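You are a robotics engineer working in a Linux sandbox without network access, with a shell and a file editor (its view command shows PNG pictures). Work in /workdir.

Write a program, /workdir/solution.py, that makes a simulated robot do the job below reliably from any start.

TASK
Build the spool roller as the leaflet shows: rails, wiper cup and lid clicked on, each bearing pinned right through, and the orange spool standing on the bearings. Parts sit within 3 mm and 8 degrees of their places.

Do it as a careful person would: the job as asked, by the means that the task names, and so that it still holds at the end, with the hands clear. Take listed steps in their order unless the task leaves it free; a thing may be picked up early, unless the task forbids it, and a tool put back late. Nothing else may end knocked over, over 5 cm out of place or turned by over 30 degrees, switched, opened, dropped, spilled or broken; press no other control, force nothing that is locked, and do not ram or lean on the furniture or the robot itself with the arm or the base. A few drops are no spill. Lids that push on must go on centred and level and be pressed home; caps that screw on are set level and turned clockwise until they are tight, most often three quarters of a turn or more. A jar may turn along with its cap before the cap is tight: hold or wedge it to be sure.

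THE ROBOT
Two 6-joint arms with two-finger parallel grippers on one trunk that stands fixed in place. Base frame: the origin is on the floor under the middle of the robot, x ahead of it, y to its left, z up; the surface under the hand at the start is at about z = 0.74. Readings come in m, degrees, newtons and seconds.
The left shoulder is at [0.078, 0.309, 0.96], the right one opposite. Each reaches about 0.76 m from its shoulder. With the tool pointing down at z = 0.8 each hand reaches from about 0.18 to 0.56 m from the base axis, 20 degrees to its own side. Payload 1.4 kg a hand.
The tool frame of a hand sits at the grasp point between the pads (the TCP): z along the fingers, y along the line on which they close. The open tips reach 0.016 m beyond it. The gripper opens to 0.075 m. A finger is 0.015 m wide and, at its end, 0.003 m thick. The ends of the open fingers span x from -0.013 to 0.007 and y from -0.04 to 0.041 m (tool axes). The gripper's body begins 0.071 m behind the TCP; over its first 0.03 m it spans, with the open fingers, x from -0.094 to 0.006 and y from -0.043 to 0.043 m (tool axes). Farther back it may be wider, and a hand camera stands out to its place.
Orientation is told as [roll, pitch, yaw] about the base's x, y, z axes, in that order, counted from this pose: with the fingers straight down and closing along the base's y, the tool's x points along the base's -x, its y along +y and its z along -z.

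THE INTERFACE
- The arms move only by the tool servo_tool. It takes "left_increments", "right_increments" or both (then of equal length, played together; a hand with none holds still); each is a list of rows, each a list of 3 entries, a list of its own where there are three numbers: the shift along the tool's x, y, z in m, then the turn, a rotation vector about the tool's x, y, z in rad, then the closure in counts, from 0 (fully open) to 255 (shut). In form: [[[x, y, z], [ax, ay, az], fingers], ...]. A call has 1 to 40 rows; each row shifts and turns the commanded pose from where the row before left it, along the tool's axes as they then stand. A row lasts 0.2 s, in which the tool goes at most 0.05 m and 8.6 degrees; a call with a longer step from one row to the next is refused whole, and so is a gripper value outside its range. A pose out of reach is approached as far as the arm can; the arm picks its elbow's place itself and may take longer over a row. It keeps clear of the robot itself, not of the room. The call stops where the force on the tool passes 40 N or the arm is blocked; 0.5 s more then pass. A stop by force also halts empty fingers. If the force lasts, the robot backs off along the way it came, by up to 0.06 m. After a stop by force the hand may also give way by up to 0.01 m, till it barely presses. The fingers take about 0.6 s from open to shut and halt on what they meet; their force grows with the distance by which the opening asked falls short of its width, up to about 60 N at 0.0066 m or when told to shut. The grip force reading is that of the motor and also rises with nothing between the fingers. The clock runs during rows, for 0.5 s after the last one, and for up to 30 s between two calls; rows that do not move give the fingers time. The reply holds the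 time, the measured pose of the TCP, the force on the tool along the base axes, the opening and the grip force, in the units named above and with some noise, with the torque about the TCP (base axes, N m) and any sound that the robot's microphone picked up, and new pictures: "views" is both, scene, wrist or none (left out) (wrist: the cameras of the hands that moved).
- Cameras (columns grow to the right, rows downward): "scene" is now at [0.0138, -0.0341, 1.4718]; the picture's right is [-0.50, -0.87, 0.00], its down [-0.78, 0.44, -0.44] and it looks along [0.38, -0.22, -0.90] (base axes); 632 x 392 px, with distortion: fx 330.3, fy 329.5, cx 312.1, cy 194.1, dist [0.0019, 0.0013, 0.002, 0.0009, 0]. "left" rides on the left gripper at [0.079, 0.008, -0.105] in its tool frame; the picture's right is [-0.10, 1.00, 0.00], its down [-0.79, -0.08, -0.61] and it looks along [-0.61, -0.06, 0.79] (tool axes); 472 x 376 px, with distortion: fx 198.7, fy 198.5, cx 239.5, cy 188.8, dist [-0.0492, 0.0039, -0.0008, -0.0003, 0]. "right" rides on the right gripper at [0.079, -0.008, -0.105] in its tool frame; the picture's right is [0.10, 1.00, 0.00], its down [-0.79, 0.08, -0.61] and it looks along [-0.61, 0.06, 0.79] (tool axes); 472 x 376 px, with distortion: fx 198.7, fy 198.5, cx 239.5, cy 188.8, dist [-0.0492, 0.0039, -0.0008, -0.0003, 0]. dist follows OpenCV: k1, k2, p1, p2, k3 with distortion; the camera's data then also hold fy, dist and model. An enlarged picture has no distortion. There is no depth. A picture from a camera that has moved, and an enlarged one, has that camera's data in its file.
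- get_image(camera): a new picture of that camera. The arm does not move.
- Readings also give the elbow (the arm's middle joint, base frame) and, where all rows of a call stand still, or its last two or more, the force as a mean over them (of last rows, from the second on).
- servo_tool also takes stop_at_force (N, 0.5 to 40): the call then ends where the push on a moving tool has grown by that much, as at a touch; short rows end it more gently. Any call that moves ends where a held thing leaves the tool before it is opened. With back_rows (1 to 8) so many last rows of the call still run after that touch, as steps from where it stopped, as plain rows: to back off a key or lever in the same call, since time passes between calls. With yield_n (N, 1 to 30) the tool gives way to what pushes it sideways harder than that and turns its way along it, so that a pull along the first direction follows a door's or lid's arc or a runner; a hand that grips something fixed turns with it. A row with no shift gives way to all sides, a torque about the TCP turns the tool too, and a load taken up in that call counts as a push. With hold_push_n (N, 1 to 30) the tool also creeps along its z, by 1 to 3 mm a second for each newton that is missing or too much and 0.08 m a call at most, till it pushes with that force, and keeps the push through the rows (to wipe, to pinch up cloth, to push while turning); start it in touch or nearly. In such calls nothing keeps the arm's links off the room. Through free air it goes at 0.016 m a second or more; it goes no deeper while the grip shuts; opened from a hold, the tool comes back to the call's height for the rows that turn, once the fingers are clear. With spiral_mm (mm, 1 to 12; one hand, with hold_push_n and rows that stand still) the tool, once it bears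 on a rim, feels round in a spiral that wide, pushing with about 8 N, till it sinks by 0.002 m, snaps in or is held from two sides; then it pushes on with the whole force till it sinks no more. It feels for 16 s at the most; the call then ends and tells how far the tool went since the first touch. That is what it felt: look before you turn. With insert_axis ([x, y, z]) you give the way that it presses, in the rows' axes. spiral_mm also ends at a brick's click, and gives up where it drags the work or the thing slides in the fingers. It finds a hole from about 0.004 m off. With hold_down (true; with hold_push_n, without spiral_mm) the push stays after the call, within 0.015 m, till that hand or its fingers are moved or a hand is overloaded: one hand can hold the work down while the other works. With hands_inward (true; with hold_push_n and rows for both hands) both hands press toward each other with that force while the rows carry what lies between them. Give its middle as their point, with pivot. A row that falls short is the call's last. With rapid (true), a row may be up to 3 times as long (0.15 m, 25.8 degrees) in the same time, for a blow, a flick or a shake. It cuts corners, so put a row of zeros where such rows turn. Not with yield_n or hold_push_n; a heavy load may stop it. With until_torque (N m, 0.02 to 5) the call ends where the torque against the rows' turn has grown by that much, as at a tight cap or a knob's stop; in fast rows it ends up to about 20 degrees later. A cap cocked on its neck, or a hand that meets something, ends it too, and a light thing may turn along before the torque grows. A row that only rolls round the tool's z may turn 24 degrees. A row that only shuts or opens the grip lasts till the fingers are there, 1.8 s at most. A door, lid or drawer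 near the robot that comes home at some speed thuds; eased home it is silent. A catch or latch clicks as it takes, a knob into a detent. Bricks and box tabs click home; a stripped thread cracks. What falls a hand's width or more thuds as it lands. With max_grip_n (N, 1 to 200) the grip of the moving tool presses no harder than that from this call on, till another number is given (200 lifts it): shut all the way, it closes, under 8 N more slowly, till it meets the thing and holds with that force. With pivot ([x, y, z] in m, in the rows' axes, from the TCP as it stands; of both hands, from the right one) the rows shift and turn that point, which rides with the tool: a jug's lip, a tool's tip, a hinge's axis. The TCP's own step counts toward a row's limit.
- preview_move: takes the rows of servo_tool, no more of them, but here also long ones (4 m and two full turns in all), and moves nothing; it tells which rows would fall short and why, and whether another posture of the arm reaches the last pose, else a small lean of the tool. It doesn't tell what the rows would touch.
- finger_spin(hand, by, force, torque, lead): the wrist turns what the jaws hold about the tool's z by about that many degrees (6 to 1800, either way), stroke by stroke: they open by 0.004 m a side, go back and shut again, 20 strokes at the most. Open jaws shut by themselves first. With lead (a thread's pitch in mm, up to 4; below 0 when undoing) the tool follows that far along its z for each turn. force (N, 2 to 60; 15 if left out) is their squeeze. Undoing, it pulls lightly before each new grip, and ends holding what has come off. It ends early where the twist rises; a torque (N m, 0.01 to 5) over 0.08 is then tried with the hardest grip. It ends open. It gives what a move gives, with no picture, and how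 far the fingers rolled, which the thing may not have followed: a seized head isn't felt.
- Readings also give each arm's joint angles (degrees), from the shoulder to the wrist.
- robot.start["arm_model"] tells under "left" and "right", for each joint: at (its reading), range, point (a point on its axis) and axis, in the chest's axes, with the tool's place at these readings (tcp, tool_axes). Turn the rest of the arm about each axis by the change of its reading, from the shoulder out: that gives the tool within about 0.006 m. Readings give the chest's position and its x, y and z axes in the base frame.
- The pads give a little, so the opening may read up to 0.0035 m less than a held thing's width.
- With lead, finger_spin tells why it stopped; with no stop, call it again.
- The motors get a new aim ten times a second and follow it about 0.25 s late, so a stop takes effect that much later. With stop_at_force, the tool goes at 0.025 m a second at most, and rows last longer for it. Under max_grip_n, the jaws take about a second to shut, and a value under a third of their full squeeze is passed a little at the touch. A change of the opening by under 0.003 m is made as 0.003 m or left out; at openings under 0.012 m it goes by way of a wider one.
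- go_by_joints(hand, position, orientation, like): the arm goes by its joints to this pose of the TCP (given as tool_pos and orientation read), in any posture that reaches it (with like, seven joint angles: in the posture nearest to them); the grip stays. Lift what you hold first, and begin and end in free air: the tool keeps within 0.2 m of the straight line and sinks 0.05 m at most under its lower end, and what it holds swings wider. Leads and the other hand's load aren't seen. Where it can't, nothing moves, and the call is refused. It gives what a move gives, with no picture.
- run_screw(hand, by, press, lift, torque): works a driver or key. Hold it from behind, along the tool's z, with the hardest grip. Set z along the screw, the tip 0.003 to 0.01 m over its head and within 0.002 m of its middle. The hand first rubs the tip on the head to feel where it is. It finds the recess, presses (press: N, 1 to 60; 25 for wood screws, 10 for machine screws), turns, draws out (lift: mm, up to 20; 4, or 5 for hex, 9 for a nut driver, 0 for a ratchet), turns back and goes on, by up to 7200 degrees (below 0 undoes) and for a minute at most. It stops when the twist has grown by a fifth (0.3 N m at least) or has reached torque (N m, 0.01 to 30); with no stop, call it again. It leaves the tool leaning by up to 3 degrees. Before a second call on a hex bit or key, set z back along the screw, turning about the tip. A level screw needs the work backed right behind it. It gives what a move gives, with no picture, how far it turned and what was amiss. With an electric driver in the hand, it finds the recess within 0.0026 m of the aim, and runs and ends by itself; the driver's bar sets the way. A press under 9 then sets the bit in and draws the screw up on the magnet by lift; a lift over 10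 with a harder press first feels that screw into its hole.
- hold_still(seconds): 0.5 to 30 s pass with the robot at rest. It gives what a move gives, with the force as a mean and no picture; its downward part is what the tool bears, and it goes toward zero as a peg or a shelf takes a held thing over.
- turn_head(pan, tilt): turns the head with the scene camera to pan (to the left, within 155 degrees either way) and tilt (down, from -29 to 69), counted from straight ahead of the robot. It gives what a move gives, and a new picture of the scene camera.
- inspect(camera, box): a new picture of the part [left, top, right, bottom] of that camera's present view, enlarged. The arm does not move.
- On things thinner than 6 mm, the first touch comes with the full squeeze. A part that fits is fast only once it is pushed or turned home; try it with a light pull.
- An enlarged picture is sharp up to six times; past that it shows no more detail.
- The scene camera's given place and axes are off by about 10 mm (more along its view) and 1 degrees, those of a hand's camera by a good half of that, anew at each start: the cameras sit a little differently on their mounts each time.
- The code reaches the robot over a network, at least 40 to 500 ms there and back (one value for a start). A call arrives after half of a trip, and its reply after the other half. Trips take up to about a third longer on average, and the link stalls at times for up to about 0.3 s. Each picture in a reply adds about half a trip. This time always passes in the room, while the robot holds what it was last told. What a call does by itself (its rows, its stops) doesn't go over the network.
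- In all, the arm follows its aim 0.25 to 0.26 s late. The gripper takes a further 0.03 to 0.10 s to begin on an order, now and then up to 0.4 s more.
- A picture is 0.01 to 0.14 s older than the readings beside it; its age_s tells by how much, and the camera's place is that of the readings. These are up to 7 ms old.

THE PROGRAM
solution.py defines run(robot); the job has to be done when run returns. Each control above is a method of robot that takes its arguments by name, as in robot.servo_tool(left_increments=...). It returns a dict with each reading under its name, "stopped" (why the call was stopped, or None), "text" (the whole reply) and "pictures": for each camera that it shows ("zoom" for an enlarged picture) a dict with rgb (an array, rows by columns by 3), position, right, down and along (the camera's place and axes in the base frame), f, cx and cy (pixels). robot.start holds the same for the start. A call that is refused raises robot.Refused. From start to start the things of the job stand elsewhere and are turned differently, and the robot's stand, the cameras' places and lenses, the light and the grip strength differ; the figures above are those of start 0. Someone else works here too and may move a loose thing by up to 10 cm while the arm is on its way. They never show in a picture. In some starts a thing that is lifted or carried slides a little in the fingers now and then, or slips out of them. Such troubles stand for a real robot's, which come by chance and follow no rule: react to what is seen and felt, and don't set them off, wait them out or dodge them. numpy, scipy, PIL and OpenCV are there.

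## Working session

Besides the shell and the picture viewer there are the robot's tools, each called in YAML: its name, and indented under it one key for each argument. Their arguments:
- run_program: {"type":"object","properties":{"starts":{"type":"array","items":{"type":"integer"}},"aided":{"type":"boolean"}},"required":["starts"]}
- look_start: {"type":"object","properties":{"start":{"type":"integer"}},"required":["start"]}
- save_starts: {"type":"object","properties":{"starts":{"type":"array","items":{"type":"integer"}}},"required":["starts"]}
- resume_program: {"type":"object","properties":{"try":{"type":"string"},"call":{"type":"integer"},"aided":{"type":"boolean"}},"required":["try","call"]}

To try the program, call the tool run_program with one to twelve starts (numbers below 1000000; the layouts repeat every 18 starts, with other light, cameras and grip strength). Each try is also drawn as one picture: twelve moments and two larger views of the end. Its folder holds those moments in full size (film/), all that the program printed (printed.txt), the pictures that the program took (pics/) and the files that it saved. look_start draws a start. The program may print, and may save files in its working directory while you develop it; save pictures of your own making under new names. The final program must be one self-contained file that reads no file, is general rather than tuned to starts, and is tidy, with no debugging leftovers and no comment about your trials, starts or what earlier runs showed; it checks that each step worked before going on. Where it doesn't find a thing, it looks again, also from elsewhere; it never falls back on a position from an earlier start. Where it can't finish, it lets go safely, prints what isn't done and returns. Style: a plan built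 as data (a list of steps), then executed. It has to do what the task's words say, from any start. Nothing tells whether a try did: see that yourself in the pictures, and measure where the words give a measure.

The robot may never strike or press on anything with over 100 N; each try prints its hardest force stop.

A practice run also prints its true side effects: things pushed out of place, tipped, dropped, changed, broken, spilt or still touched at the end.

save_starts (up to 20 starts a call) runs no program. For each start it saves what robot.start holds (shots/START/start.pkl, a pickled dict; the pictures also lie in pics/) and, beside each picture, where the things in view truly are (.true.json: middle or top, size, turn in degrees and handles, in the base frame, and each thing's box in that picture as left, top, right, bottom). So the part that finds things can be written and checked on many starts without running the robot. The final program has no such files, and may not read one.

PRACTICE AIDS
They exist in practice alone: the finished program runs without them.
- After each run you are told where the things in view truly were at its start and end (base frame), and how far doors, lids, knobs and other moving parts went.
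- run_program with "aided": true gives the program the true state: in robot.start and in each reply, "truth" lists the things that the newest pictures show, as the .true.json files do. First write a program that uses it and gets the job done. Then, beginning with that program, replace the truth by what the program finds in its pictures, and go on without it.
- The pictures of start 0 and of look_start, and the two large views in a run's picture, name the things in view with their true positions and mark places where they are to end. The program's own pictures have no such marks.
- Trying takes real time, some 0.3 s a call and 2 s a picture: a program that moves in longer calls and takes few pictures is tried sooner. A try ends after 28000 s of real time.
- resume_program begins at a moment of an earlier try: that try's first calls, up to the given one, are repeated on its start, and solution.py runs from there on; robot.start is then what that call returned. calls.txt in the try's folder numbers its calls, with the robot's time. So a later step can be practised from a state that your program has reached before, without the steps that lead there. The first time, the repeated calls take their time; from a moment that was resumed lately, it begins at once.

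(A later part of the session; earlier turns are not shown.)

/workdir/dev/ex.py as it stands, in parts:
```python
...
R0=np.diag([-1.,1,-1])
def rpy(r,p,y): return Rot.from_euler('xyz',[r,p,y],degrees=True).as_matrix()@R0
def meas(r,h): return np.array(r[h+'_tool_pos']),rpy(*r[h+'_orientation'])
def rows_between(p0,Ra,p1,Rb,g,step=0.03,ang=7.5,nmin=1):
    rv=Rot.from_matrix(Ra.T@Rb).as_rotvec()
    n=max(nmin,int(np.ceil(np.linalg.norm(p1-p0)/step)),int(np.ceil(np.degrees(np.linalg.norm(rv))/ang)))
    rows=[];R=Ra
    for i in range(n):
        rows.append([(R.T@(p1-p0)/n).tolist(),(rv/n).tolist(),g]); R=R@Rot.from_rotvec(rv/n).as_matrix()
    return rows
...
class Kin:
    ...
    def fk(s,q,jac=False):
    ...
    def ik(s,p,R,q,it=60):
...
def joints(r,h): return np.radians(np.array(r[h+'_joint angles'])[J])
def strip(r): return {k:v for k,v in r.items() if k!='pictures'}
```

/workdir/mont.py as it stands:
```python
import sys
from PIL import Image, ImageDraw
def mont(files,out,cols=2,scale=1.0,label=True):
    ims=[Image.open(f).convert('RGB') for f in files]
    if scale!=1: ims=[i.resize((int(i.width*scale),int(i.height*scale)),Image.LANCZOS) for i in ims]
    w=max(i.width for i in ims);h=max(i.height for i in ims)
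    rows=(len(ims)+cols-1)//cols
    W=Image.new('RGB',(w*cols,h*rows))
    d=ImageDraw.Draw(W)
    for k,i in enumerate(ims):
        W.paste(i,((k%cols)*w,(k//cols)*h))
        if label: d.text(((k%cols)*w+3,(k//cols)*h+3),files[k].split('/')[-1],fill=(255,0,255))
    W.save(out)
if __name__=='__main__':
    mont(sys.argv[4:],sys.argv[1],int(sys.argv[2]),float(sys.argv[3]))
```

```bash
cd /workdir; cat > t1.py <<'EOF'
exec(open('dev/ex.py').read())
d=pickle.load(open('shots/14/start.pkl','rb'))
Ks={h:Kin(d['arm_model'][h]) for h in('left','right')}
K=Ks['right']
for q in ([0,0,90,0,90,0],[0,0,90,88,90,0],[0,45,45,88,90,0],[0,80,2,88,90,0],[0,60,40,88,90,0]):
    p,R=K.fk(np.radians(q)); print(q,p,R[:,2],R[:,0])
q,e=K.ik(np.array([0.55,0.02,0.86]),rpy(0,-25,0),K.q0,300); print(np.degrees(q),e)
# radial reach vs lean for tool heights
for z in (0.76,0.78,0.82,0.86,0.9):
    out=[]
    for lean in (0,10,20,30,40,50,60):
        q=K.q0.copy(); ok=[]
        for r in np.arange(0.1,0.8,0.005):
            q,e=K.ik(np.array([0.06+r,-0.3,z]),rpy(0,-lean,0),q)
            if e<1e-4: ok.append(r)
        out.append('%d:%.2f-%.3f'%(lean,min(ok),max(ok)))
    print(z,out)
for i in (0,3,9):
    d=pickle.load(open(f'shots/{i}/start.pkl','rb'))
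    K2=Kin(d['arm_model']['right']); print(K2.fk(np.radians([20,45,45,80,80,10]))[0])
EOF
python3 t1.py
```

```text
[0, 0, 90, 0, 90, 0] [ 0.5653 -0.3     1.2401] [1.     0.0001 0.    ] [ 0.  0. -1.]
[0, 0, 90, 88, 90, 0] [ 0.2894 -0.3     1.0423] [ 0.0349  0.     -0.9994] [-0.9994 -0.0001 -0.0349]
[0, 45, 45, 88, 90, 0] [ 0.4761 -0.3     0.965 ] [ 0.0349  0.     -0.9994] [-0.9994 -0.0001 -0.0349]
[0, 80, 2, 88, 90, 0] [ 0.5727 -0.3     0.8551] [ 0.1737  0.0001 -0.9848] [-0.9848 -0.0001 -0.1737]
[0, 60, 40, 88, 90, 0] [ 0.4833 -0.3     0.8767] [-0.1392  0.     -0.9903] [-0.9903 -0.0001  0.1392]
[ 34.8525  77.9322   7.5863  73.4211 103.9767  32.2451] 0.0202218034131087
0.76 ['0:0.10-0.490', '10:0.10-0.530', '20:0.14-0.575', '30:0.19-0.615', '40:0.23-0.655', '50:0.26-0.690', '60:0.32-0.720']
0.78 ['0:0.10-0.485', '10:0.10-0.530', '20:0.13-0.570', '30:0.18-0.615', '40:0.22-0.655', '50:0.27-0.690', '60:0.29-0.720']
0.82 ['0:0.10-0.480', '10:0.10-0.520', '20:0.10-0.565', '30:0.10-0.610', '40:0.19-0.650', '50:0.25-0.690', '60:0.29-0.720']
0.86 ['0:0.10-0.470', '10:0.10-0.510', '20:0.10-0.555', '30:0.10-0.600', '40:0.11-0.640', '50:0.16-0.680', '60:0.27-0.715']
0.9 ['0:0.10-0.450', '10:0.10-0.500', '20:0.10-0.540', '30:0.10-0.585', '40:0.10-0.630', '50:0.14-0.675', '60:0.20-0.710']
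[ 0.4705 -0.1119  0.9664]
[ 0.4705 -0.1119  0.9663]
[ 0.4704 -0.1118  0.9662]
```

```bash
cd /workdir; cat >> dev/ex.py <<'EOF'
def to_rpy(R): return Rot.from_matrix(R@R0).as_euler('xyz',degrees=True)
def Rz(a): return Rot.from_euler('z',a,degrees=True).as_matrix()
def Ry(a): return Rot.from_euler('y',a,degrees=True).as_matrix()
def Rx(a): return Rot.from_euler('x',a,degrees=True).as_matrix()
class Ex:
    def __init__(s,robot):
        s.robot=robot; s.r=robot.start; s.K={h:Kin(robot.start['arm_model'][h]) for h in('left','right')}
        s.cmd={h:meas(s.r,h) for h in s.K}; s.g={h:0 for h in s.K}; s.mount={}; s.pics={}
        s.out=open('log.txt','w')
        for h in s.K:
            c=s.r['pictures'][h]; p,R=meas(s.r,h)
            s.mount[h]=(R.T@(c['position']-p),R.T@np.array([c['right'],c['down'],c['along']]).T)
    def log(s,*a): print(*a,file=s.out,flush=True)
    def state(s,h,tag=''):
        r=s.r; s.log(tag,'t',r['time_s'],r[h+'_tool_pos'],r[h+'_orientation'],'F',r[h+'_ft_force'],'gap',r[h+'_finger_gap'],r[h+'_grip_force'],r['stopped'] or '',[l for l in r['text'].split('\n') if not l.startswith(('left','right_','right joints','chest','head','time_s'))])
    def jump(s,h,p,R):
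        s.r=s.robot.go_by_joints(hand=h,position=list(map(float,p)),orientation=to_rpy(R).tolist()); s.cmd[h]=(np.array(p,float),R)
    def go(s,h,p,R=None,g=None,step=0.03,**kw):
        p=np.array(p,float); R=s.cmd[h][1] if R is None else R
        if g is not None: s.g[h]=g
        q,e=s.K[h].ik(p,R,joints(s.r,h),200)
        if e>1e-3: s.log('UNREACH',h,p,to_rpy(R),e)
        rows=rows_between(*s.cmd[h],p,R,s.g[h],step=step)
        for i in range(0,len(rows),40): s.r=s.robot.servo_tool(**{h+'_increments':rows[i:i+40]},**kw)
        s.cmd[h]=(p,R)
        if 'short' in s.r['text'] or s.r['stopped']: s.state(h,'SHORT')
    def cam(s,h):
        p,R=meas(s.r,h); t,Rc=s.mount[h]; return p+R@t,R@Rc
    def zoom(s,h,X,z,name):
        c0=s.robot.start['pictures'][h]
        if h=='scene': c=s.head; C,Rc=c['position'],np.array([c['right'],c['down'],c['along']]).T
        else: C,Rc=s.cam(h)
        v=Rc.T@(np.array(X)-C); x=v[:2]/v[2]; r2=x@x; x=x*(1+c0['dist'][0]*r2+c0['dist'][1]*r2*r2)
        u=c0['cx']+c0['f']*x[0]; w=c0['cy']+c0['f']*x[1]; H,W=c0['rgb'].shape[:2]
        a,b=W/z/2,H/z/2; u=np.clip(u,a,W-a); w=np.clip(w,b,H-b)
        r=s.robot.inspect(camera=h,box=[float(u-a),float(w-b),float(u+a),float(w+b)])
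        s.keep(name,r['pictures']['zoom'],h,r)
    def full(s,h,name):
        r=s.robot.get_image(camera=h); s.keep(name,r['pictures'][h],h,r)
        if h=='scene': s.head=r['pictures'][h]
    def keep(s,name,p,h,r):
        Image.fromarray(p['rgb']).save(name+'.png'); s.pics[name]=dict(p,hand=h,reading=strip(s.r),truth=r.get('truth'))
        pickle.dump(s.pics,open('pics.pkl','wb'))
EOF
cat dev/ex.py > solution.py; cat >> solution.py <<'EOF'
def run(robot):
    E=Ex(robot); h='right'; K=E.K[h]; log=[]
    rng=np.random.default_rng(0)
    E.jump('left',[0.3,0.45,0.97],R0)
    E.jump(h,[0.36,-0.1,0.95],R0)
    for pos,ori in (([0.38,-0.04,0.86],[0,0,0]),([0.5,0.0,0.86],[0,-35,20])):
        E.go(h,pos,rpy(*ori))
        q,_=K.ik(*E.cmd[h],joints(E.r,h)); qb=q.copy()
        log.append((q.copy(),strip(E.r)))
        for i in range(50):
            sc=rng.choice([0.15,0.4,1.0,1.5])
            q=q+np.radians(rng.normal(size=6)*sc)-0.15*(q-qb)
            E.go(h,*K.fk(q))
            log.append((q.copy(),strip(E.r)))
    pickle.dump((robot.start['arm_model'],log),open('log.pkl','wb'))
    B=np.array([0.432,0.04,0.748])
    E.go(h,[0.45,0.0,0.83],rpy(0,-15,0)); E.full(h,'a0')
    E.zoom(h,B+[0.027,0,0],4,'a_pegs'); E.zoom(h,B+[-0.065,0,0],6,'a_sq'); E.zoom(h,B,1.6,'a_base')
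    E.zoom(h,meas(E.r,h)[0],2,'a_fing')
    E.go(h,[0.46,-0.07,0.83],rpy(0,0,0)); E.full(h,'b0')
    E.zoom(h,[0.41,-0.036,0.77],5,'b_rail1'); E.zoom(h,[0.45,-0.07,0.77],2,'b_rails')
    E.go(h,[0.42,-0.05,0.85],rpy(0,0,0)); E.go(h,[0.42,-0.05,0.85],rpy(0,0,-80));E.go(h,[0.42,-0.05,0.82],rpy(0,0,-80)); E.full(h,'c0')
    E.zoom(h,[0.45,-0.033,0.76],2,'c_rail');E.zoom(h,[0.41,-0.036,0.765],5,'c_rail1'); E.zoom(h,[0.49,-0.03,0.765],5,'c_rail2')
    E.go(h,[0.40,-0.07,0.9],rpy(0,0,-80)); E.full(h,'d0')
    E.zoom(h,[0.445,-0.2,0.81],2,'d_spool')
    E.go(h,[0.33,-0.07,0.9],R0); E.go(h,[0.33,-0.08,0.81],R0); E.zoom(h,[0.325,-0.082,0.752],5,'e_lid')
    E.go(h,[0.30,-0.1,0.95],R0); E.go(h,[0.30,-0.35,0.95],R0)
    h='left'
    E.go(h,[0.3,0.16,0.9],R0); E.go(h,[0.3,0.15,0.81],R0); E.full(h,'f0')
    E.zoom(h,[0.279,0.158,0.754],5,'f_cup'); E.zoom(h,[0.333,0.131,0.754],6,'f_plug'); E.zoom(h,[0.335,0.19,0.758],5,'f_bear')
    E.go(h,[0.38,0.26,0.81],R0); E.full(h,'g0'); E.zoom(h,[0.353,0.26,0.755],4,'g_pin')
    E.go(h,[0.38,0.24,0.81],rpy(0,0,-90)); E.full(h,'h0'); E.zoom(h,[0.353,0.26,0.755],4,'h_pin'); E.zoom(h,[0.399,0.19,0.755],5,'h_bear')
    E.go(h,[0.38,0.25,0.81],rpy(0,0,70)); E.full(h,'i0'); E.zoom(h,[0.353,0.26,0.755],4,'i_pin'); E.zoom(h,[0.399,0.19,0.755],4,'i_bear')
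    E.go(h,[0.38,0.25,0.95],R0)
EOF
```

```text
(no output)
```

run_program:
  starts: [14]
  aided: true

```text
start 14: the program ran to its end; ended at 126 s after 147 calls; force stops 0; side effects: none; picture: runs/007_start14/film.png
truly, at the start (base frame, m): ball bearing middle [0.335, 0.19, 0.758], turned 0.0 degrees; white axle pin middle [0.353, 0.26, 0.759], turned 0.0 degrees; ball bearing middle [0.399, 0.19, 0.758], turned 0.0 degrees; white axle pin middle [0.401, 0.26, 0.759], turned 180.0 degrees; ball bearing middle [0.463, 0.19, 0.758], turned 0.0 degrees; white axle pin middle [0.449, 0.26, 0.759], turned 180.0 degrees; ball bearing middle [0.527, 0.19, 0.758], turned 0.0 degrees; white axle pin middle [0.497, 0.26, 0.759], turned 0.0 degrees; yellow felt plug middle [0.333, 0.131, 0.753], turned 61.0 degrees; orange filament spool middle [0.445, -0.2, 0.816], turned -85.0 degrees; blue rail middle [0.45, -0.033, 0.758], turned -84.0 degrees; blue rail middle [0.444, -0.102, 0.758], turned -99.0 degrees; green wiper cup middle [0.279, 0.158, 0.754], turned 68.0 degrees; green wiper lid middle [0.325, -0.082, 0.752], turned -90.0 degrees; blue whistle middle [0.357, 0.513, 0.748], turned -10.0 degrees; roller base middle [0.432, 0.04, 0.75], turned -90.0 degrees
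truly, at the end (base frame, m): ball bearing middle [0.335, 0.19, 0.758], turned 0.0 degrees; white axle pin middle [0.353, 0.26, 0.759], turned 0.0 degrees; ball bearing middle [0.399, 0.19, 0.758], turned 0.0 degrees; white axle pin middle [0.401, 0.26, 0.759], turned 180.0 degrees; ball bearing middle [0.463, 0.19, 0.758], turned 0.0 degrees; white axle pin middle [0.449, 0.26, 0.759], turned 180.0 degrees; ball bearing middle [0.527, 0.19, 0.758], turned 0.0 degrees; white axle pin middle [0.497, 0.26, 0.759], turned 0.0 degrees; yellow felt plug middle [0.333, 0.131, 0.753], turned 61.0 degrees; orange filament spool middle [0.445, -0.2, 0.816], turned -85.0 degrees; blue rail middle [0.45, -0.033, 0.758], turned -84.0 degrees; blue rail middle [0.444, -0.102, 0.758], turned -99.0 degrees; green wiper cup middle [0.279, 0.158, 0.754], turned 68.0 degrees; green wiper lid middle [0.325, -0.082, 0.752], turned -90.0 degrees; roller base middle [0.432, 0.04, 0.75], turned -90.0 degrees; blue whistle middle [0.357, 0.513, 0.748], turned -10.0 degrees
```

```bash
cd /workdir; R=$(ls -d runs/* | tail -1); cat $R/log.txt; python3 mont.py v/a.png 3 1 $R/a0.png $R/a_*.png $R/b0.png $R/b_*.png $R/c0.png $R/c_*.png;  python3 mont.py v/b.png 3 1 $R/d_*.png $R/e_*.png $R/f_*.png $R/g*.png $R/h_*.png $R/i*.png
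```

```text
(no output)
```

View /workdir/v/a.png

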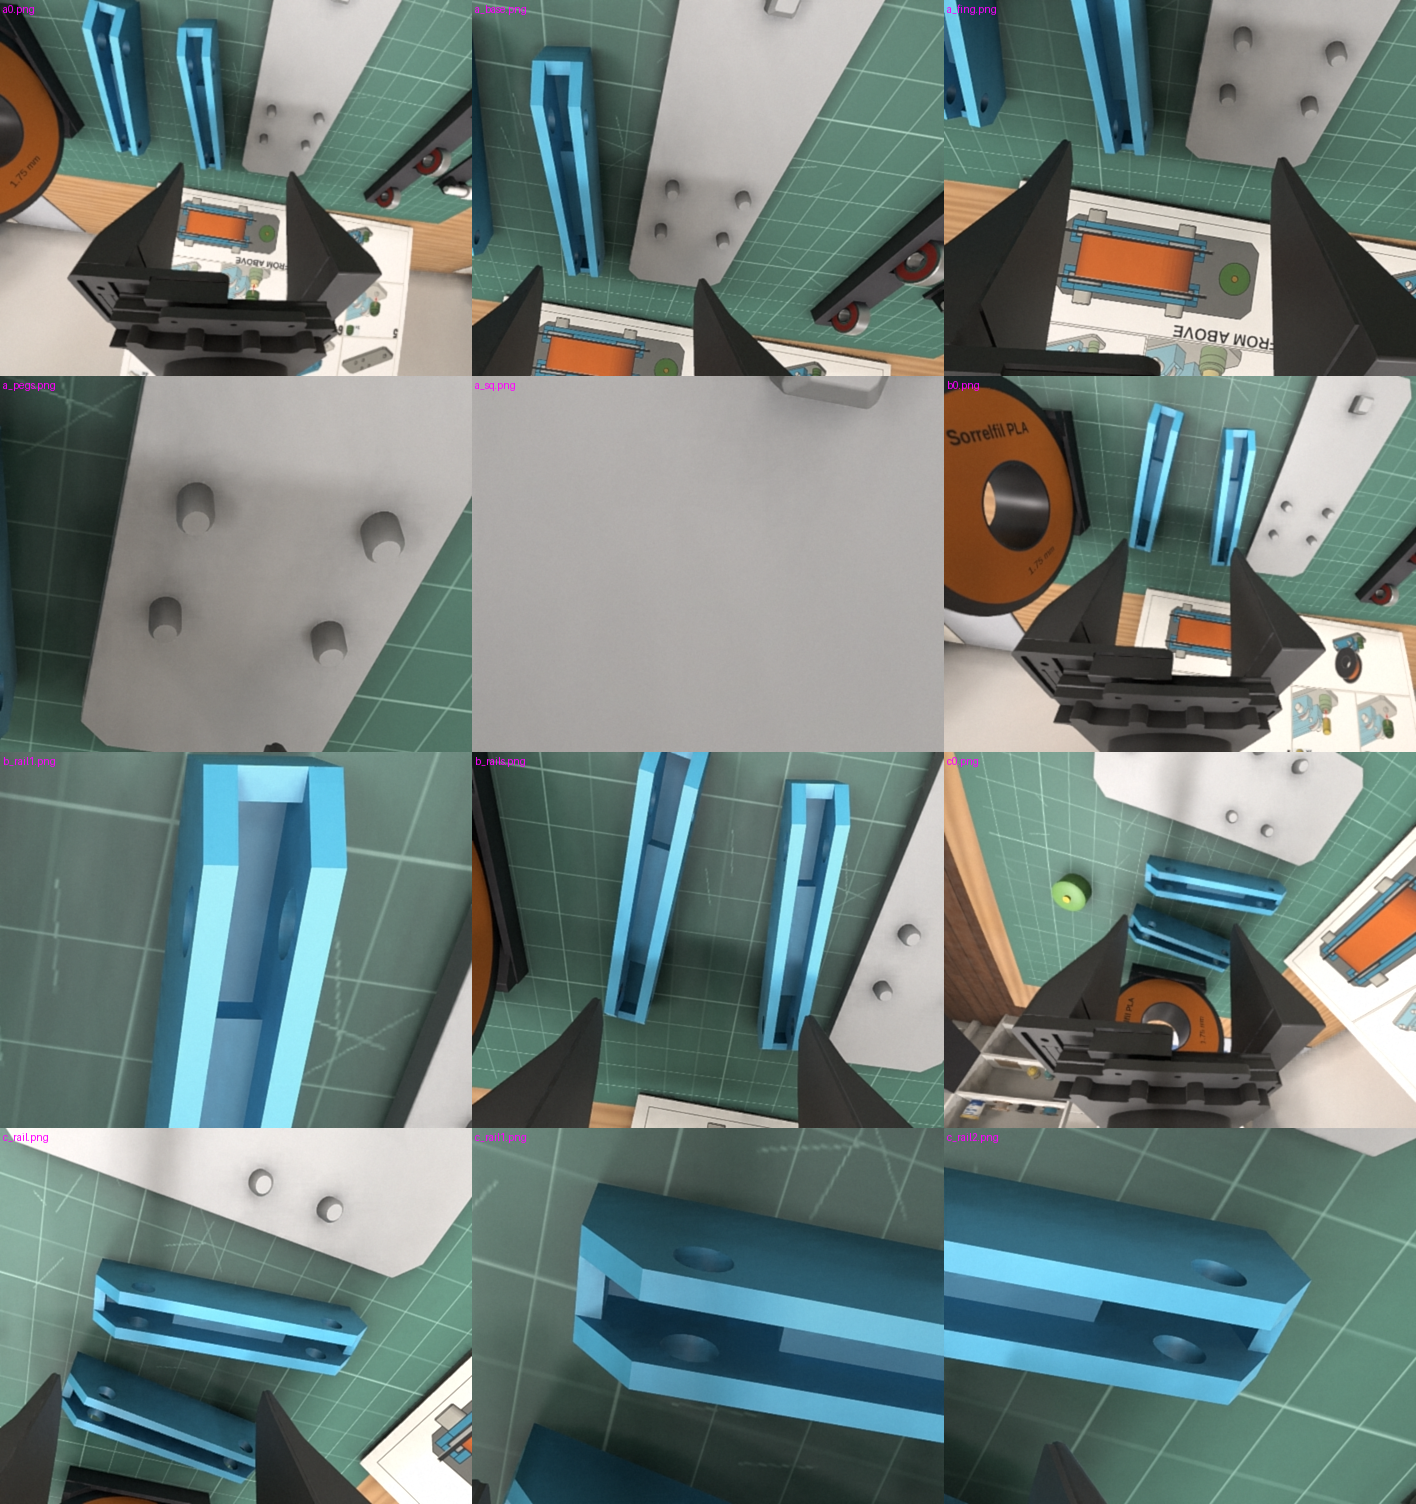

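View /workdir/v/b.png

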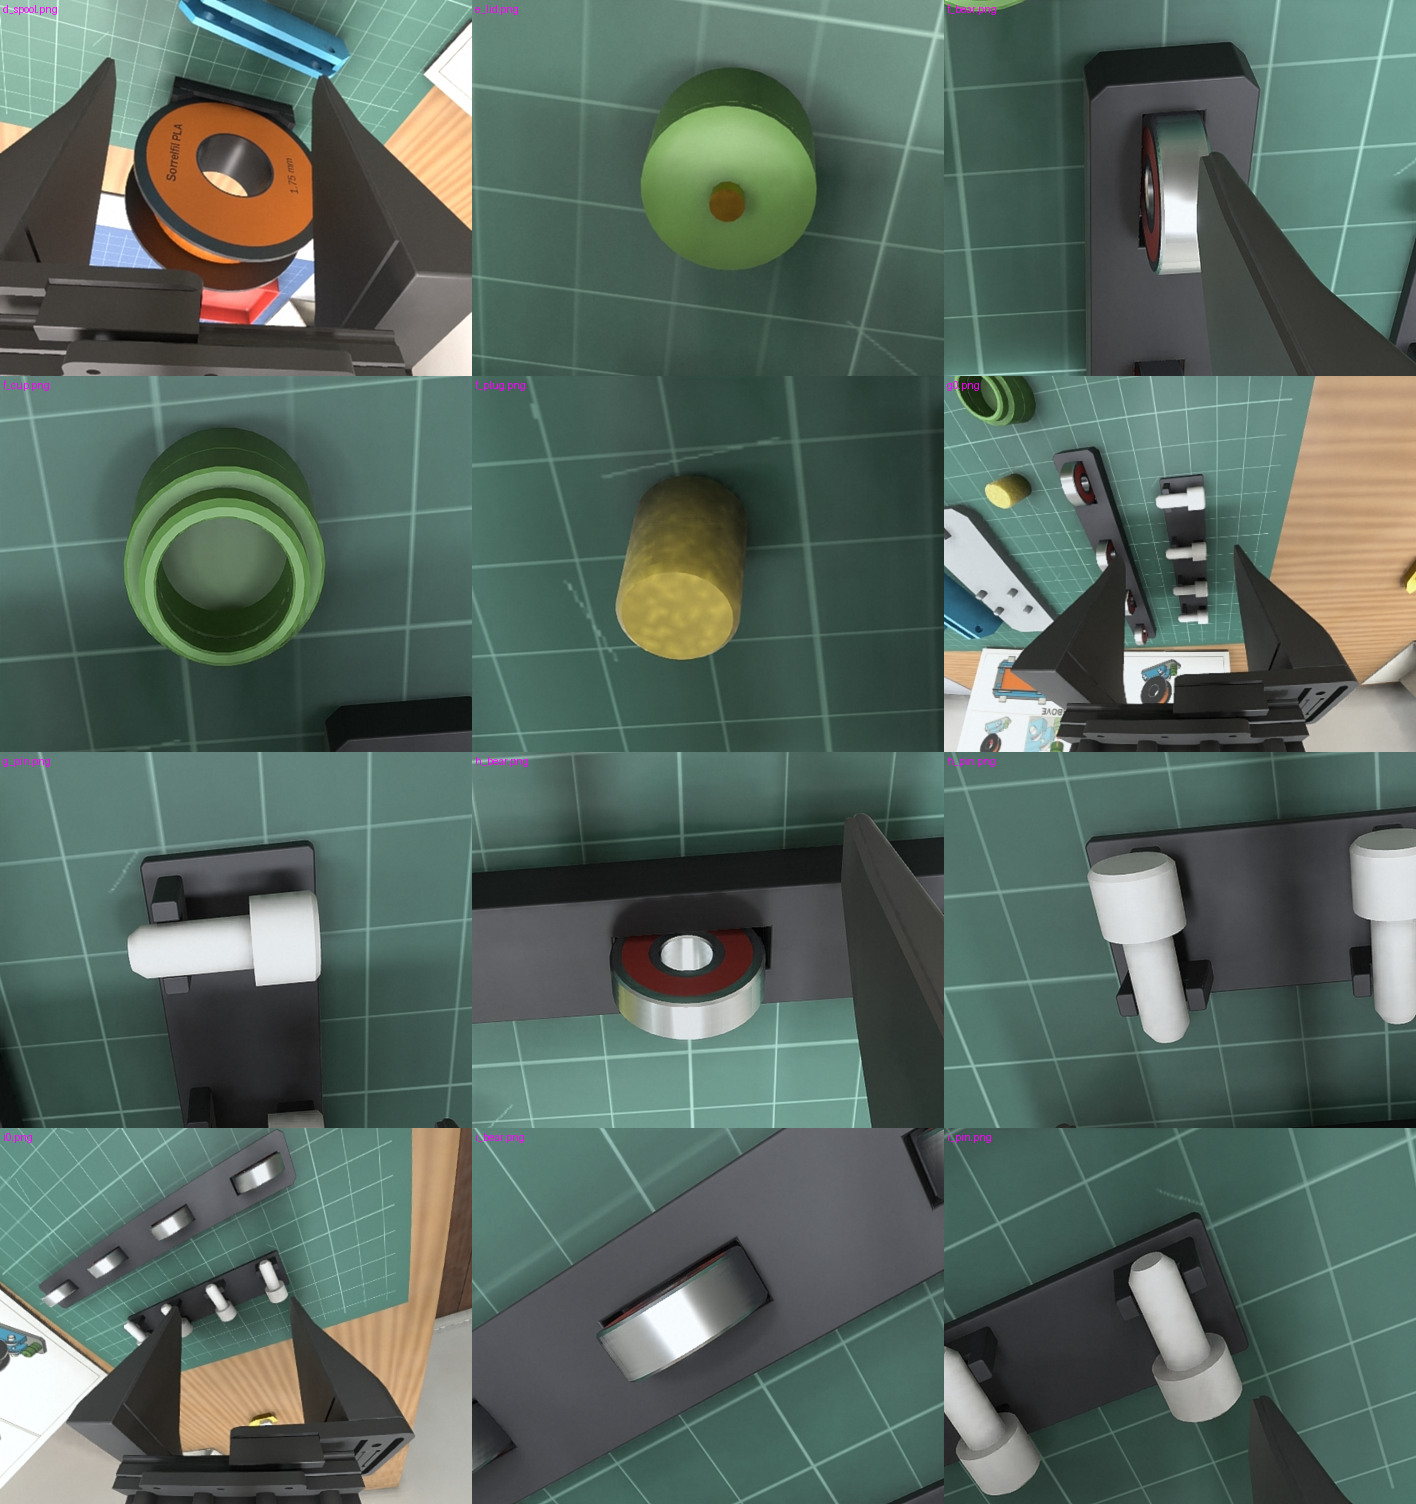

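```bash
cd /workdir; cat > t2.py <<'EOF'
exec(open('dev/ex.py').read())
m,log=pickle.load(open('runs/007_start14/log.pkl','rb'))
K=Kin(m['right']);h='right'
QC=[];QM=[];F=[]
res=[]
for qc,r in log:
    q0=joints(r,h); p,R=meas(r,h)
    pp,RR,Jm=K.fk(q0,True)
    e=np.r_[p-pp,Rot.from_matrix(R@RR.T).as_rotvec()]; res.append(e)
    W=np.r_[[1/1e-4]*3,[1/np.radians(0.04)]*3]
    A=np.vstack([Jm*W[:,None],np.eye(6)/np.radians(0.04)])
    d=np.linalg.lstsq(A,np.r_[e*W,np.zeros(6)],rcond=None)[0]
    QC.append(qc);QM.append(q0+d); F.append(Jm.T@np.r_[r[h+'_ft_force'],r[h+'_torque']])
res=np.array(res); print('fk resid mean mm',res.mean(0)*1000,'sd',res.std(0)*1000)
QC=np.degrees(QC);QM=np.degrees(QM);F=np.array(F)
import cv2
W=np.full((900,1500,3),255,np.uint8)
for j in range(6):
    ox,oy=(j%3)*500+250,(j//3)*450+225
    cv2.line(W,(ox-240,oy),(ox+240,oy),(0,0,0)); cv2.line(W,(ox,oy-200),(ox,oy+200),(0,0,0))
    for k in (-1,-.5,.5,1): cv2.line(W,(ox-240,int(oy-k*150)),(ox+240,int(oy-k*150)),(200,200,200))
    for k in range(-3,4): cv2.line(W,(ox+k*70,oy-200),(ox+k*70,oy+200),(200,200,200))
    cv2.putText(W,'j%d: err vs (cmd - prev meas)'%(j+1),(ox-240,oy-200),0,0.5,(0,0,0))
    for i in range(1,len(QC)):
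        if i==51: continue
        x=QC[i,j]-QM[i-1,j]; y=QC[i,j]-QM[i,j]
        cv2.circle(W,(int(ox+x*70),int(oy-y*150)),3,(255,0,0) if i<51 else (0,0,255),-1)
cv2.imwrite('v/a.png',W)
for j in range(6):
    e=(QC-QM)[:,j]; print(j,np.polyfit(np.radians(e[:51]),F[:51,j],1),np.corrcoef(e[:51],F[:51,j])[0,1])
EOF
python3 t2.py
```

```text
fk resid mean mm [-0.0669 -0.0233 -0.0515  0.0077  0.1563 -0.0976] sd [0.2629 0.2656 0.3103 0.9084 0.9441 0.9356]
0 [-26.7518   0.0095] -0.3342623505258311
1 [-7.2833  0.0341] -0.056831742154456036
2 [-27.5634  -0.0479] -0.0917295083723408
3 [-38.2059   0.1364] -0.14854576287960025
4 [-5.6087  0.0068] -0.18150844488383533
5 [-10.9747   0.0065] -0.2798468579971992
```

View /workdir/v/a.png

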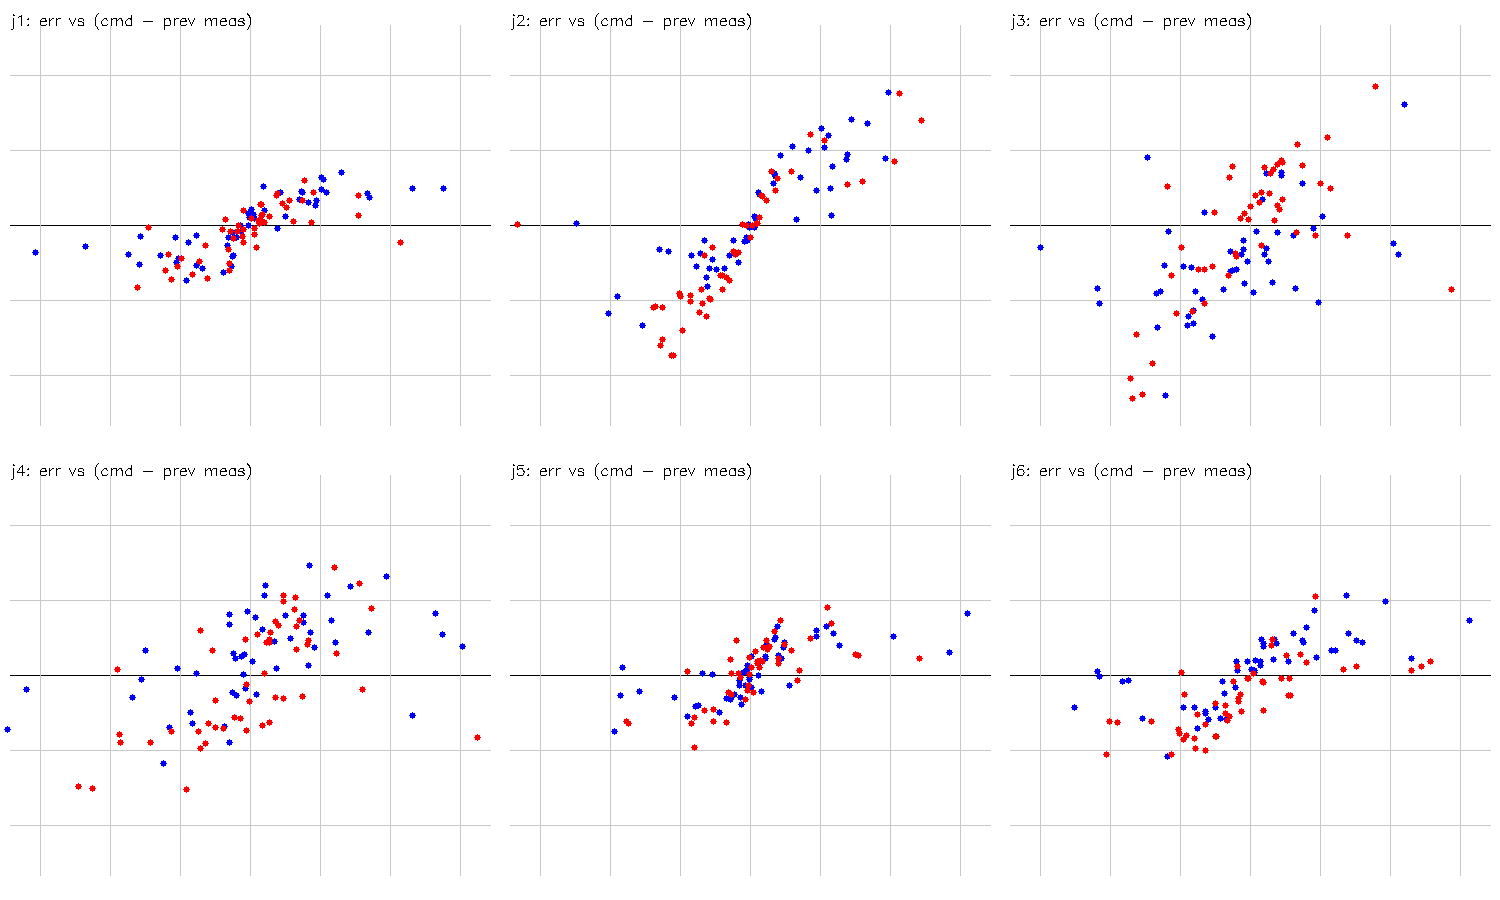

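```bash
cd /workdir; cat >> t2.py <<'EOF'
np.set_printoptions(precision=2)
print(np.corrcoef((QC-QM)[:51].T))
for i in range(1,30):
    print('dcmd',QC[i,:4]-QC[i-1,:4],'dmeas',QM[i,:4]-QM[i-1,:4],'err',(QC-QM)[i,:4],'dt %.1f'%(log[i][1]['time_s']-log[i-1][1]['time_s']))
EOF
python3 t2.py | tail -36
```

```text
5 [-10.9747   0.0065] -0.2798468579971992
[[ 1.   -0.12  0.28 -0.31  0.25  0.27]
 [-0.12  1.   -0.11  0.26 -0.02  0.01]
 [ 0.28 -0.11  1.   -0.69  0.19  0.18]
 [-0.31  0.26 -0.69  1.   -0.17 -0.39]
 [ 0.25 -0.02  0.19 -0.17  1.   -0.07]
 [ 0.27  0.01  0.18 -0.39 -0.07  1.  ]]
dcmd [-0.2   0.96  0.16 -0.8 ] dmeas [-0.02  0.91 -0.11 -0.8 ] err [ 0.07  0.24  0.35 -0.35] dt 0.8
dcmd [ 0.98 -0.85 -1.29 -0.5 ] dmeas [ 0.75 -0.2  -0.66 -0.61] err [ 0.3  -0.41 -0.28 -0.25] dt 0.8
dcmd [-1.36 -0.75 -0.37 -0.12] dmeas [-0.98 -0.98 -0.73 -0.02] err [-0.08 -0.17  0.08 -0.34] dt 0.9
dcmd [0.07 0.3  0.13 0.27] dmeas [-0.06 -0.09  0.41 -0.21] err [ 0.05  0.21 -0.2   0.14] dt 0.8
dcmd [-0.29 -0.13  0.3  -0.23] dmeas [-0.04  0.04  0.14 -0.1 ] err [-0.2   0.04 -0.04  0.  ] dt 0.8
dcmd [ 0.93  0.39  0.7  -0.77] dmeas [ 0.51 -0.02  1.07 -0.78] err [ 0.22  0.46 -0.42  0.01] dt 0.8
dcmd [-1.28  1.53  1.4   1.11] dmeas [-0.81  1.1   1.5   0.58] err [-0.25  0.88 -0.51  0.53] dt 0.8
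dcmd [0.76 0.57 0.57 0.68] dmeas [0.45 0.75 0.5  1.  ] err [ 0.05  0.7  -0.45  0.21] dt 0.8
dcmd [ 1.04 -2.23  0.36  0.7 ] dmeas [ 0.88 -0.86  0.01  0.73] err [ 0.22 -0.67 -0.1   0.19] dt 0.8
dcmd [-1.09 -0.62 -2.05  2.56] dmeas [-0.76 -1.13 -1.63  2.48] err [-0.11 -0.16 -0.52  0.27] dt 0.8
dcmd [ 2.44  2.11  0.97 -3.74] dmeas [ 2.08  1.5   0.09 -3.11] err [ 0.25  0.45  0.35 -0.36] dt 0.8
dcmd [ 0.7  -0.81  1.69 -1.19] dmeas [ 0.79 -0.07  2.17 -1.53] err [ 0.16 -0.29 -0.12 -0.03] dt 0.8
dcmd [ 2.6   0.21 -1.33 -0.26] dmeas [ 2.52  0.04 -1.91  0.16] err [ 0.24 -0.11  0.45 -0.45] dt 0.8
dcmd [ 0.15  0.77  1.76 -0.79] dmeas [ 0.42  0.62  1.4  -0.65] err [-0.02  0.04  0.8  -0.59] dt 0.8
dcmd [-0.88 -0.33 -0.41  0.62] dmeas [-0.54 -0.08  0.45 -0.06] err [-0.37 -0.2  -0.05  0.09] dt 0.8
dcmd [-2.7  -2.27  0.37  1.86] dmeas [-2.89 -2.48  0.7   1.29] err [-0.18  0.01 -0.38  0.66] dt 0.8
dcmd [-1.56 -0.54  0.18 -2.16] dmeas [-1.55 -0.31  0.09 -1.66] err [-0.19 -0.23 -0.29  0.16] dt 0.8
dcmd [-0.    0.22 -0.39  0.69] dmeas [-0.11  0.01 -0.18  0.57] err [-0.09 -0.01 -0.5   0.28] dt 0.8
dcmd [0.8  1.39 0.38 1.16] dmeas [0.54 0.94 0.08 0.85] err [ 0.17  0.43 -0.2   0.59] dt 0.8
dcmd [-0.19 -0.1  -0.68  0.18] dmeas [-0.09  0.05 -0.27  0.37] err [ 0.07  0.28 -0.61  0.4 ] dt 0.8
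dcmd [-0.1   0.08 -0.17  0.11] dmeas [-0.02  0.04 -0.33  0.11] err [-0.    0.32 -0.44  0.39] dt 0.8
dcmd [ 1.03 -2.35  0.89  0.44] dmeas [ 0.79 -1.44  0.12  0.77] err [ 0.24 -0.59  0.33  0.06] dt 0.8
dcmd [ 0.2  -0.17 -3.33 -0.13] dmeas [ 0.22 -0.49 -2.85  0.02] err [ 0.22 -0.28 -0.15 -0.09] dt 0.8
dcmd [-0.35  0.41 -0.1  -0.03] dmeas [-0.13 -0.07  0.05 -0.24] err [-0.    0.21 -0.3   0.12] dt 0.7
dcmd [-0.3  -0.14 -0.92  0.26] dmeas [-0.22  0.08 -0.95  0.34] err [-0.08 -0.02 -0.27  0.04] dt 0.8
dcmd [-0.25  0.63  0.17  0.03] dmeas [-0.19  0.09  0.07 -0.31] err [-0.14  0.52 -0.16  0.38] dt 0.8
dcmd [0.89 0.31 1.07 0.38] dmeas [0.54 0.33 0.93 0.41] err [ 0.22  0.49 -0.03  0.35] dt 0.8
dcmd [-0.9   0.63 -0.78 -0.14] dmeas [-0.39  0.52 -0.15 -0.32] err [-0.29  0.6  -0.66  0.53] dt 0.8
dcmd [-0.47 -0.54  0.89 -0.74] dmeas [-0.69  0.    0.39 -0.32] err [-0.07  0.06 -0.16  0.11] dt 0.8
```

```bash
cd /workdir; cat dev/ex.py > solution.py; cat >> solution.py <<'EOF'
def run(robot):
    E=Ex(robot); h='right'; K=E.K[h]
    rng=np.random.default_rng(0)
    E.jump('left',[0.3,0.45,0.97],R0)
    E.jump(h,[0.36,-0.1,0.95],R0)
    P=np.array([0.46,-0.02,0.84]);R=rpy(0,-20,0)
    E.go(h,P,R)
    def err(): 
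        p,Rm=meas(E.r,h); return np.round(np.r_[(p-E.cmd[h][0])*1000,np.degrees(Rot.from_matrix(Rm@E.cmd[h][1].T).as_rotvec())],1)
    def path(poses):
        rows=[];p,Rr=E.cmd[h]
        for p1,R1 in poses: rows+=rows_between(p,Rr,p1,R1,0,step=0.05); p,Rr=p1,R1
        E.r=robot.servo_tool(right_increments=rows); E.cmd[h]=(p,Rr)
    E.log('A settle')
    for i in range(4):
        E.go(h,P+rng.normal(size=3)*0.01,R); o=[err()[:3]]
        for k in range(3): E.r=robot.hold_still(seconds=0.5); o.append(err()[:3])
        E.log(*o)
    E.log('B tiny'); o=[]
    for i in range(12):
        E.go(h,E.cmd[h][0]+[0,0,0.00005*(-1)**i],R); o.append(err()[:3])
    E.log(*o)
    q=K.ik(P,R,joints(E.r,h))[0]
    b=np.radians([0.3,0.7,0.7,0.6,0.35,0.4])
    for name,amps in (('C12',np.linspace(1.6,0.3,12)),('C24',np.linspace(1.6,0.2,24))):
        o=[]
        for i in range(6):
            E.go(h,P+rng.normal(size=3)*0.008,R)
            path([K.fk(q+b*a*(-1)**k*np.array([1,1,1,-1,1,1])) for k,a in enumerate(amps)]+[(P,R)]); o.append(err())
        E.log(name,np.mean(o,0),np.std(o,0))
    for name,n in (('D2',2),('D10',10),('D25',25)):
        o=[]
        for i in range(6):
            E.go(h,P+rng.normal(size=3)*0.008+[0,0,0.02],R)
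            path([(P+[0,0,0.02],R)]+[(P+[0,0,0.02*(1-(k+1)/n)],R) for k in range(n)]); o.append(err())
        E.log(name,np.mean(o,0),np.std(o,0))
    E.log('E steps down')
    E.go(h,P+[0,0,0.04],R);E.go(h,P+[0,0,0.02],R)
    E.log(*[ (E.go(h,P+[0,0,0.02-0.002*k],R),err()[:3])[1] for k in range(1,14)])
    E.log('F integral')
    for i in range(5):
        T=P+rng.normal(size=3)*0.005; E.go(h,T,R); o=[]
        for k in range(7):
            e=meas(E.r,h)[0]-T; o.append(np.round(e*1000,1)); E.go(h,E.cmd[h][0]-e*0.8,R)
        E.log(*o)
EOF
```

```text
(no output)
```

run_program:
  starts: [10]
  aided: true

```text
start 10: the program ran to its end; ended at 269 s after 146 calls; force stops 0; side effects: none; picture: runs/008_start10/film.png
truly, at the start (base frame, m): ball bearing middle [0.435, 0.09, 0.758], turned 0.0 degrees; white axle pin middle [0.453, 0.16, 0.759], turned 0.0 degrees; ball bearing middle [0.499, 0.09, 0.758], turned 0.0 degrees; white axle pin middle [0.501, 0.16, 0.759], turned 180.0 degrees; ball bearing middle [0.563, 0.09, 0.758], turned 0.0 degrees; white axle pin middle [0.549, 0.16, 0.759], turned 180.0 degrees; ball bearing middle [0.627, 0.09, 0.758], turned 0.0 degrees; white axle pin middle [0.597, 0.16, 0.759], turned 0.0 degrees; yellow felt plug middle [0.396, -0.22, 0.753], turned 106.0 degrees; orange filament spool middle [0.545, -0.3, 0.816], turned -85.0 degrees; blue rail middle [0.46, -0.149, 0.75], turned 72.0 degrees; blue rail middle [0.533, -0.236, 0.758], turned -95.0 degrees; green wiper cup middle [0.436, 0.035, 0.754], turned -105.0 degrees; green wiper lid middle [0.333, -0.091, 0.752], turned 36.0 degrees; blue whistle middle [0.457, 0.413, 0.748], turned -10.0 degrees; roller base middle [0.532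, -0.06, 0.75], turned -90.0 degrees
truly, at the end (base frame, m): ball bearing middle [0.435, 0.09, 0.758], turned 0.0 degrees; white axle pin middle [0.453, 0.16, 0.759], turned 0.0 degrees; ball bearing middle [0.499, 0.09, 0.758], turned 0.0 degrees; white axle pin middle [0.501, 0.16, 0.759], turned 180.0 degrees; ball bearing middle [0.563, 0.09, 0.758], turned 0.0 degrees; white axle pin middle [0.549, 0.16, 0.759], turned 180.0 degrees; ball bearing middle [0.627, 0.09, 0.758], turned 0.0 degrees; white axle pin middle [0.597, 0.16, 0.759], turned 0.0 degrees; yellow felt plug middle [0.396, -0.22, 0.753], turned 106.0 degrees; orange filament spool middle [0.545, -0.3, 0.816], turned -85.0 degrees; blue rail middle [0.46, -0.149, 0.75], turned 72.0 degrees; blue rail middle [0.533, -0.236, 0.758], turned -95.0 degrees; green wiper cup middle [0.436, 0.035, 0.754], turned -105.0 degrees; green wiper lid middle [0.333, -0.091, 0.752], turned 36.0 degrees; roller base middle [0.532, -0.06, 0.75], turned -90.0 degrees; blue whistle middle [0.457, 0.413, 0.748], turned -10.0 degrees
truly, parts that move: white toy box right lid wing turns from 90 (shut) to 0 (open) degrees: 0 at the start, 0 to 0 on the way, 0 at the end
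```

```bash
cd /workdir; R=$(ls -d runs/* | tail -1); cat $R/log.txt | sed 's/  */ /g'
```

```text
A settle
[ 0. -1.5 -1.7] [ 0. -1.5 -1.9] [ 0.1 -1.4 -1.8] [ 0.1 -1.4 -1.8]
[-0. 0.6 -1.3] [-0. 0.5 -1.4] [-0. 0.5 -1.4] [-0.1 0.5 -1.4]
[ 0.6 -1.9 5. ] [ 0.6 -1.8 5.2] [ 0.8 -2. 5.2] [ 0.7 -1.8 5.2]
[ 0.7 -1.5 -0. ] [ 0.2 -2.1 -1.3] [ 0.2 -2.1 -1.3] [ 0.1 -2. -1.3]
B tiny
[ 0.1 -2. -1.4] [ 0.1 -2. -1.3] [-0. -2. -1.4] [-0. -1.8 -0.8] [-0.3 -2. -1.1] [-0.3 -2. -1. ] [-0.3 -2. -1.1] [-0.3 -2. -1.1] [-0.3 -2. -1.2] [-0.3 -2. -1.1] [-0.3 -2. -1.2] [-0.4 -2. -1.1]
C12 [0.05 0.2833 1.8333 0. 0.05 0.05 ] [0.8016 0.7776 1.9956 0.1 0.1258 0.0957]
C24 [ 0.75 0.3667 1.9167 -0.1 0.2167 0.1833] [1.0611 0.585 2.0611 0.1915 0.2409 0.0687]
D2 [ 2.7333 2.0167 5.0667 0.2667 -0.0167 0.3167] [1.4314 1.3692 2.0491 0.1491 0.1462 0.0373]
D10 [2. 1.8667 4.2 0.1667 0.0333 0.2833] [0.7165 0.9268 0.9327 0.0745 0.0943 0.0373]
D25 [ 0.9 1.6667 -0.4167 0.2 -0.1167 0.2833] [0.8062 0.5821 2.8893 0.1 0.1067 0.0373]
E steps down
[-0.4 0.8 -3.8] [ 0.5 1.2 -2.8] [ 0.5 0.8 -3.6] [ 0.7 1.3 -3.4] [ 1.1 1.7 -2.8] [ 0.8 1.8 -3.3] [ 0.2 2.6 -3.3] [-0.2 2.3 -4.4] [ 0.7 2.3 -3.7] [ 1.1 1.4 -2.7] [ 0.3 1.9 -4.1] [ 0.3 1.9 -3.9] [ 0.1 1.8 -3.3]
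F integral
[ -1. 2. -11.6] [-0.6 -1.2 -3.3] [-0.9 -1.2 -2.5] [0.7 0.9 2.4] [-0.1 1.7 1.4] [ 0.8 -0.3 1. ] [-0.6 0.5 0.3]
[ 0.5 -0.9 -9.9] [-2. -0.3 -4.7] [-0.7 -0.1 0.6] [ 0.4 -0. 1.2] [0.2 0.5 1.1] [0.8 0.4 1. ] [-0.2 0.1 -1.1]
[ 0.3 -0.2 -4.7] [-0.3 0.1 -4.6] [-1.3 -1.5 -3.5] [0.1 0.6 0.9] [0.2 0.6 1. ] [-0. 0.8 0.7] [ 1.3 -0.5 0.5]
[-1.8 1.5 -7.4] [-0.3 -0.5 -3.4] [ 0.1 -0.2 -0.9] [1.3 1.1 1.9] [0.9 1. 1. ] [ 0.9 0.2 -0. ] [-1.1 -0.7 -2.5]
[-2. 0.9 -7.5] [ 0.6 -0.6 -2.5] [1. 0.1 0.6] [0.3 1.8 0.5] [ 0.4 -0.6 -1.2] [ 0.2 -0.3 -1.2] [-0.8 0.4 -1.6]
```

```bash
cd /workdir; python3 -c "
import json,pickle
norm={'ball bearing':(0.758,90),'blue rail':(0.758,0),'green wiper cup':(0.754,0),'green wiper lid':(0.752,0),'orange filament spool':(0.816,90),'roller base':(0.75,0),'white axle pin':(0.759,90),'yellow felt plug':(0.753,0)}
for i in range(18):
    seen={}
    for c in ['scene','right','left']:
        for t in json.load(open(f'shots/{i}/pics/000_{c}.true.json'))['things']:
            seen[(t['name'],tuple(t.get('centre',[0,0,0])))]=t
    for (n,c),t in seen.items():
        if n in norm and (abs(c[2]-norm[n][0])>0.0011 or t['tilt']!=norm[n][1]): print(i,t)
"; python3 mont.py v/a.png 2 1.3 shots/10/pics/000_right.png shots/10/pics/000_left.png
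```

```text
10 {'name': 'blue rail', 'centre': [0.46, -0.149, 0.75], 'size': [0.02, 0.124, 0.036], 'yaw': 72.0, 'tilt': 90, 'foot_top_z': [0.74, 0.76], 'box': [50, 147, 91, 207]}
```

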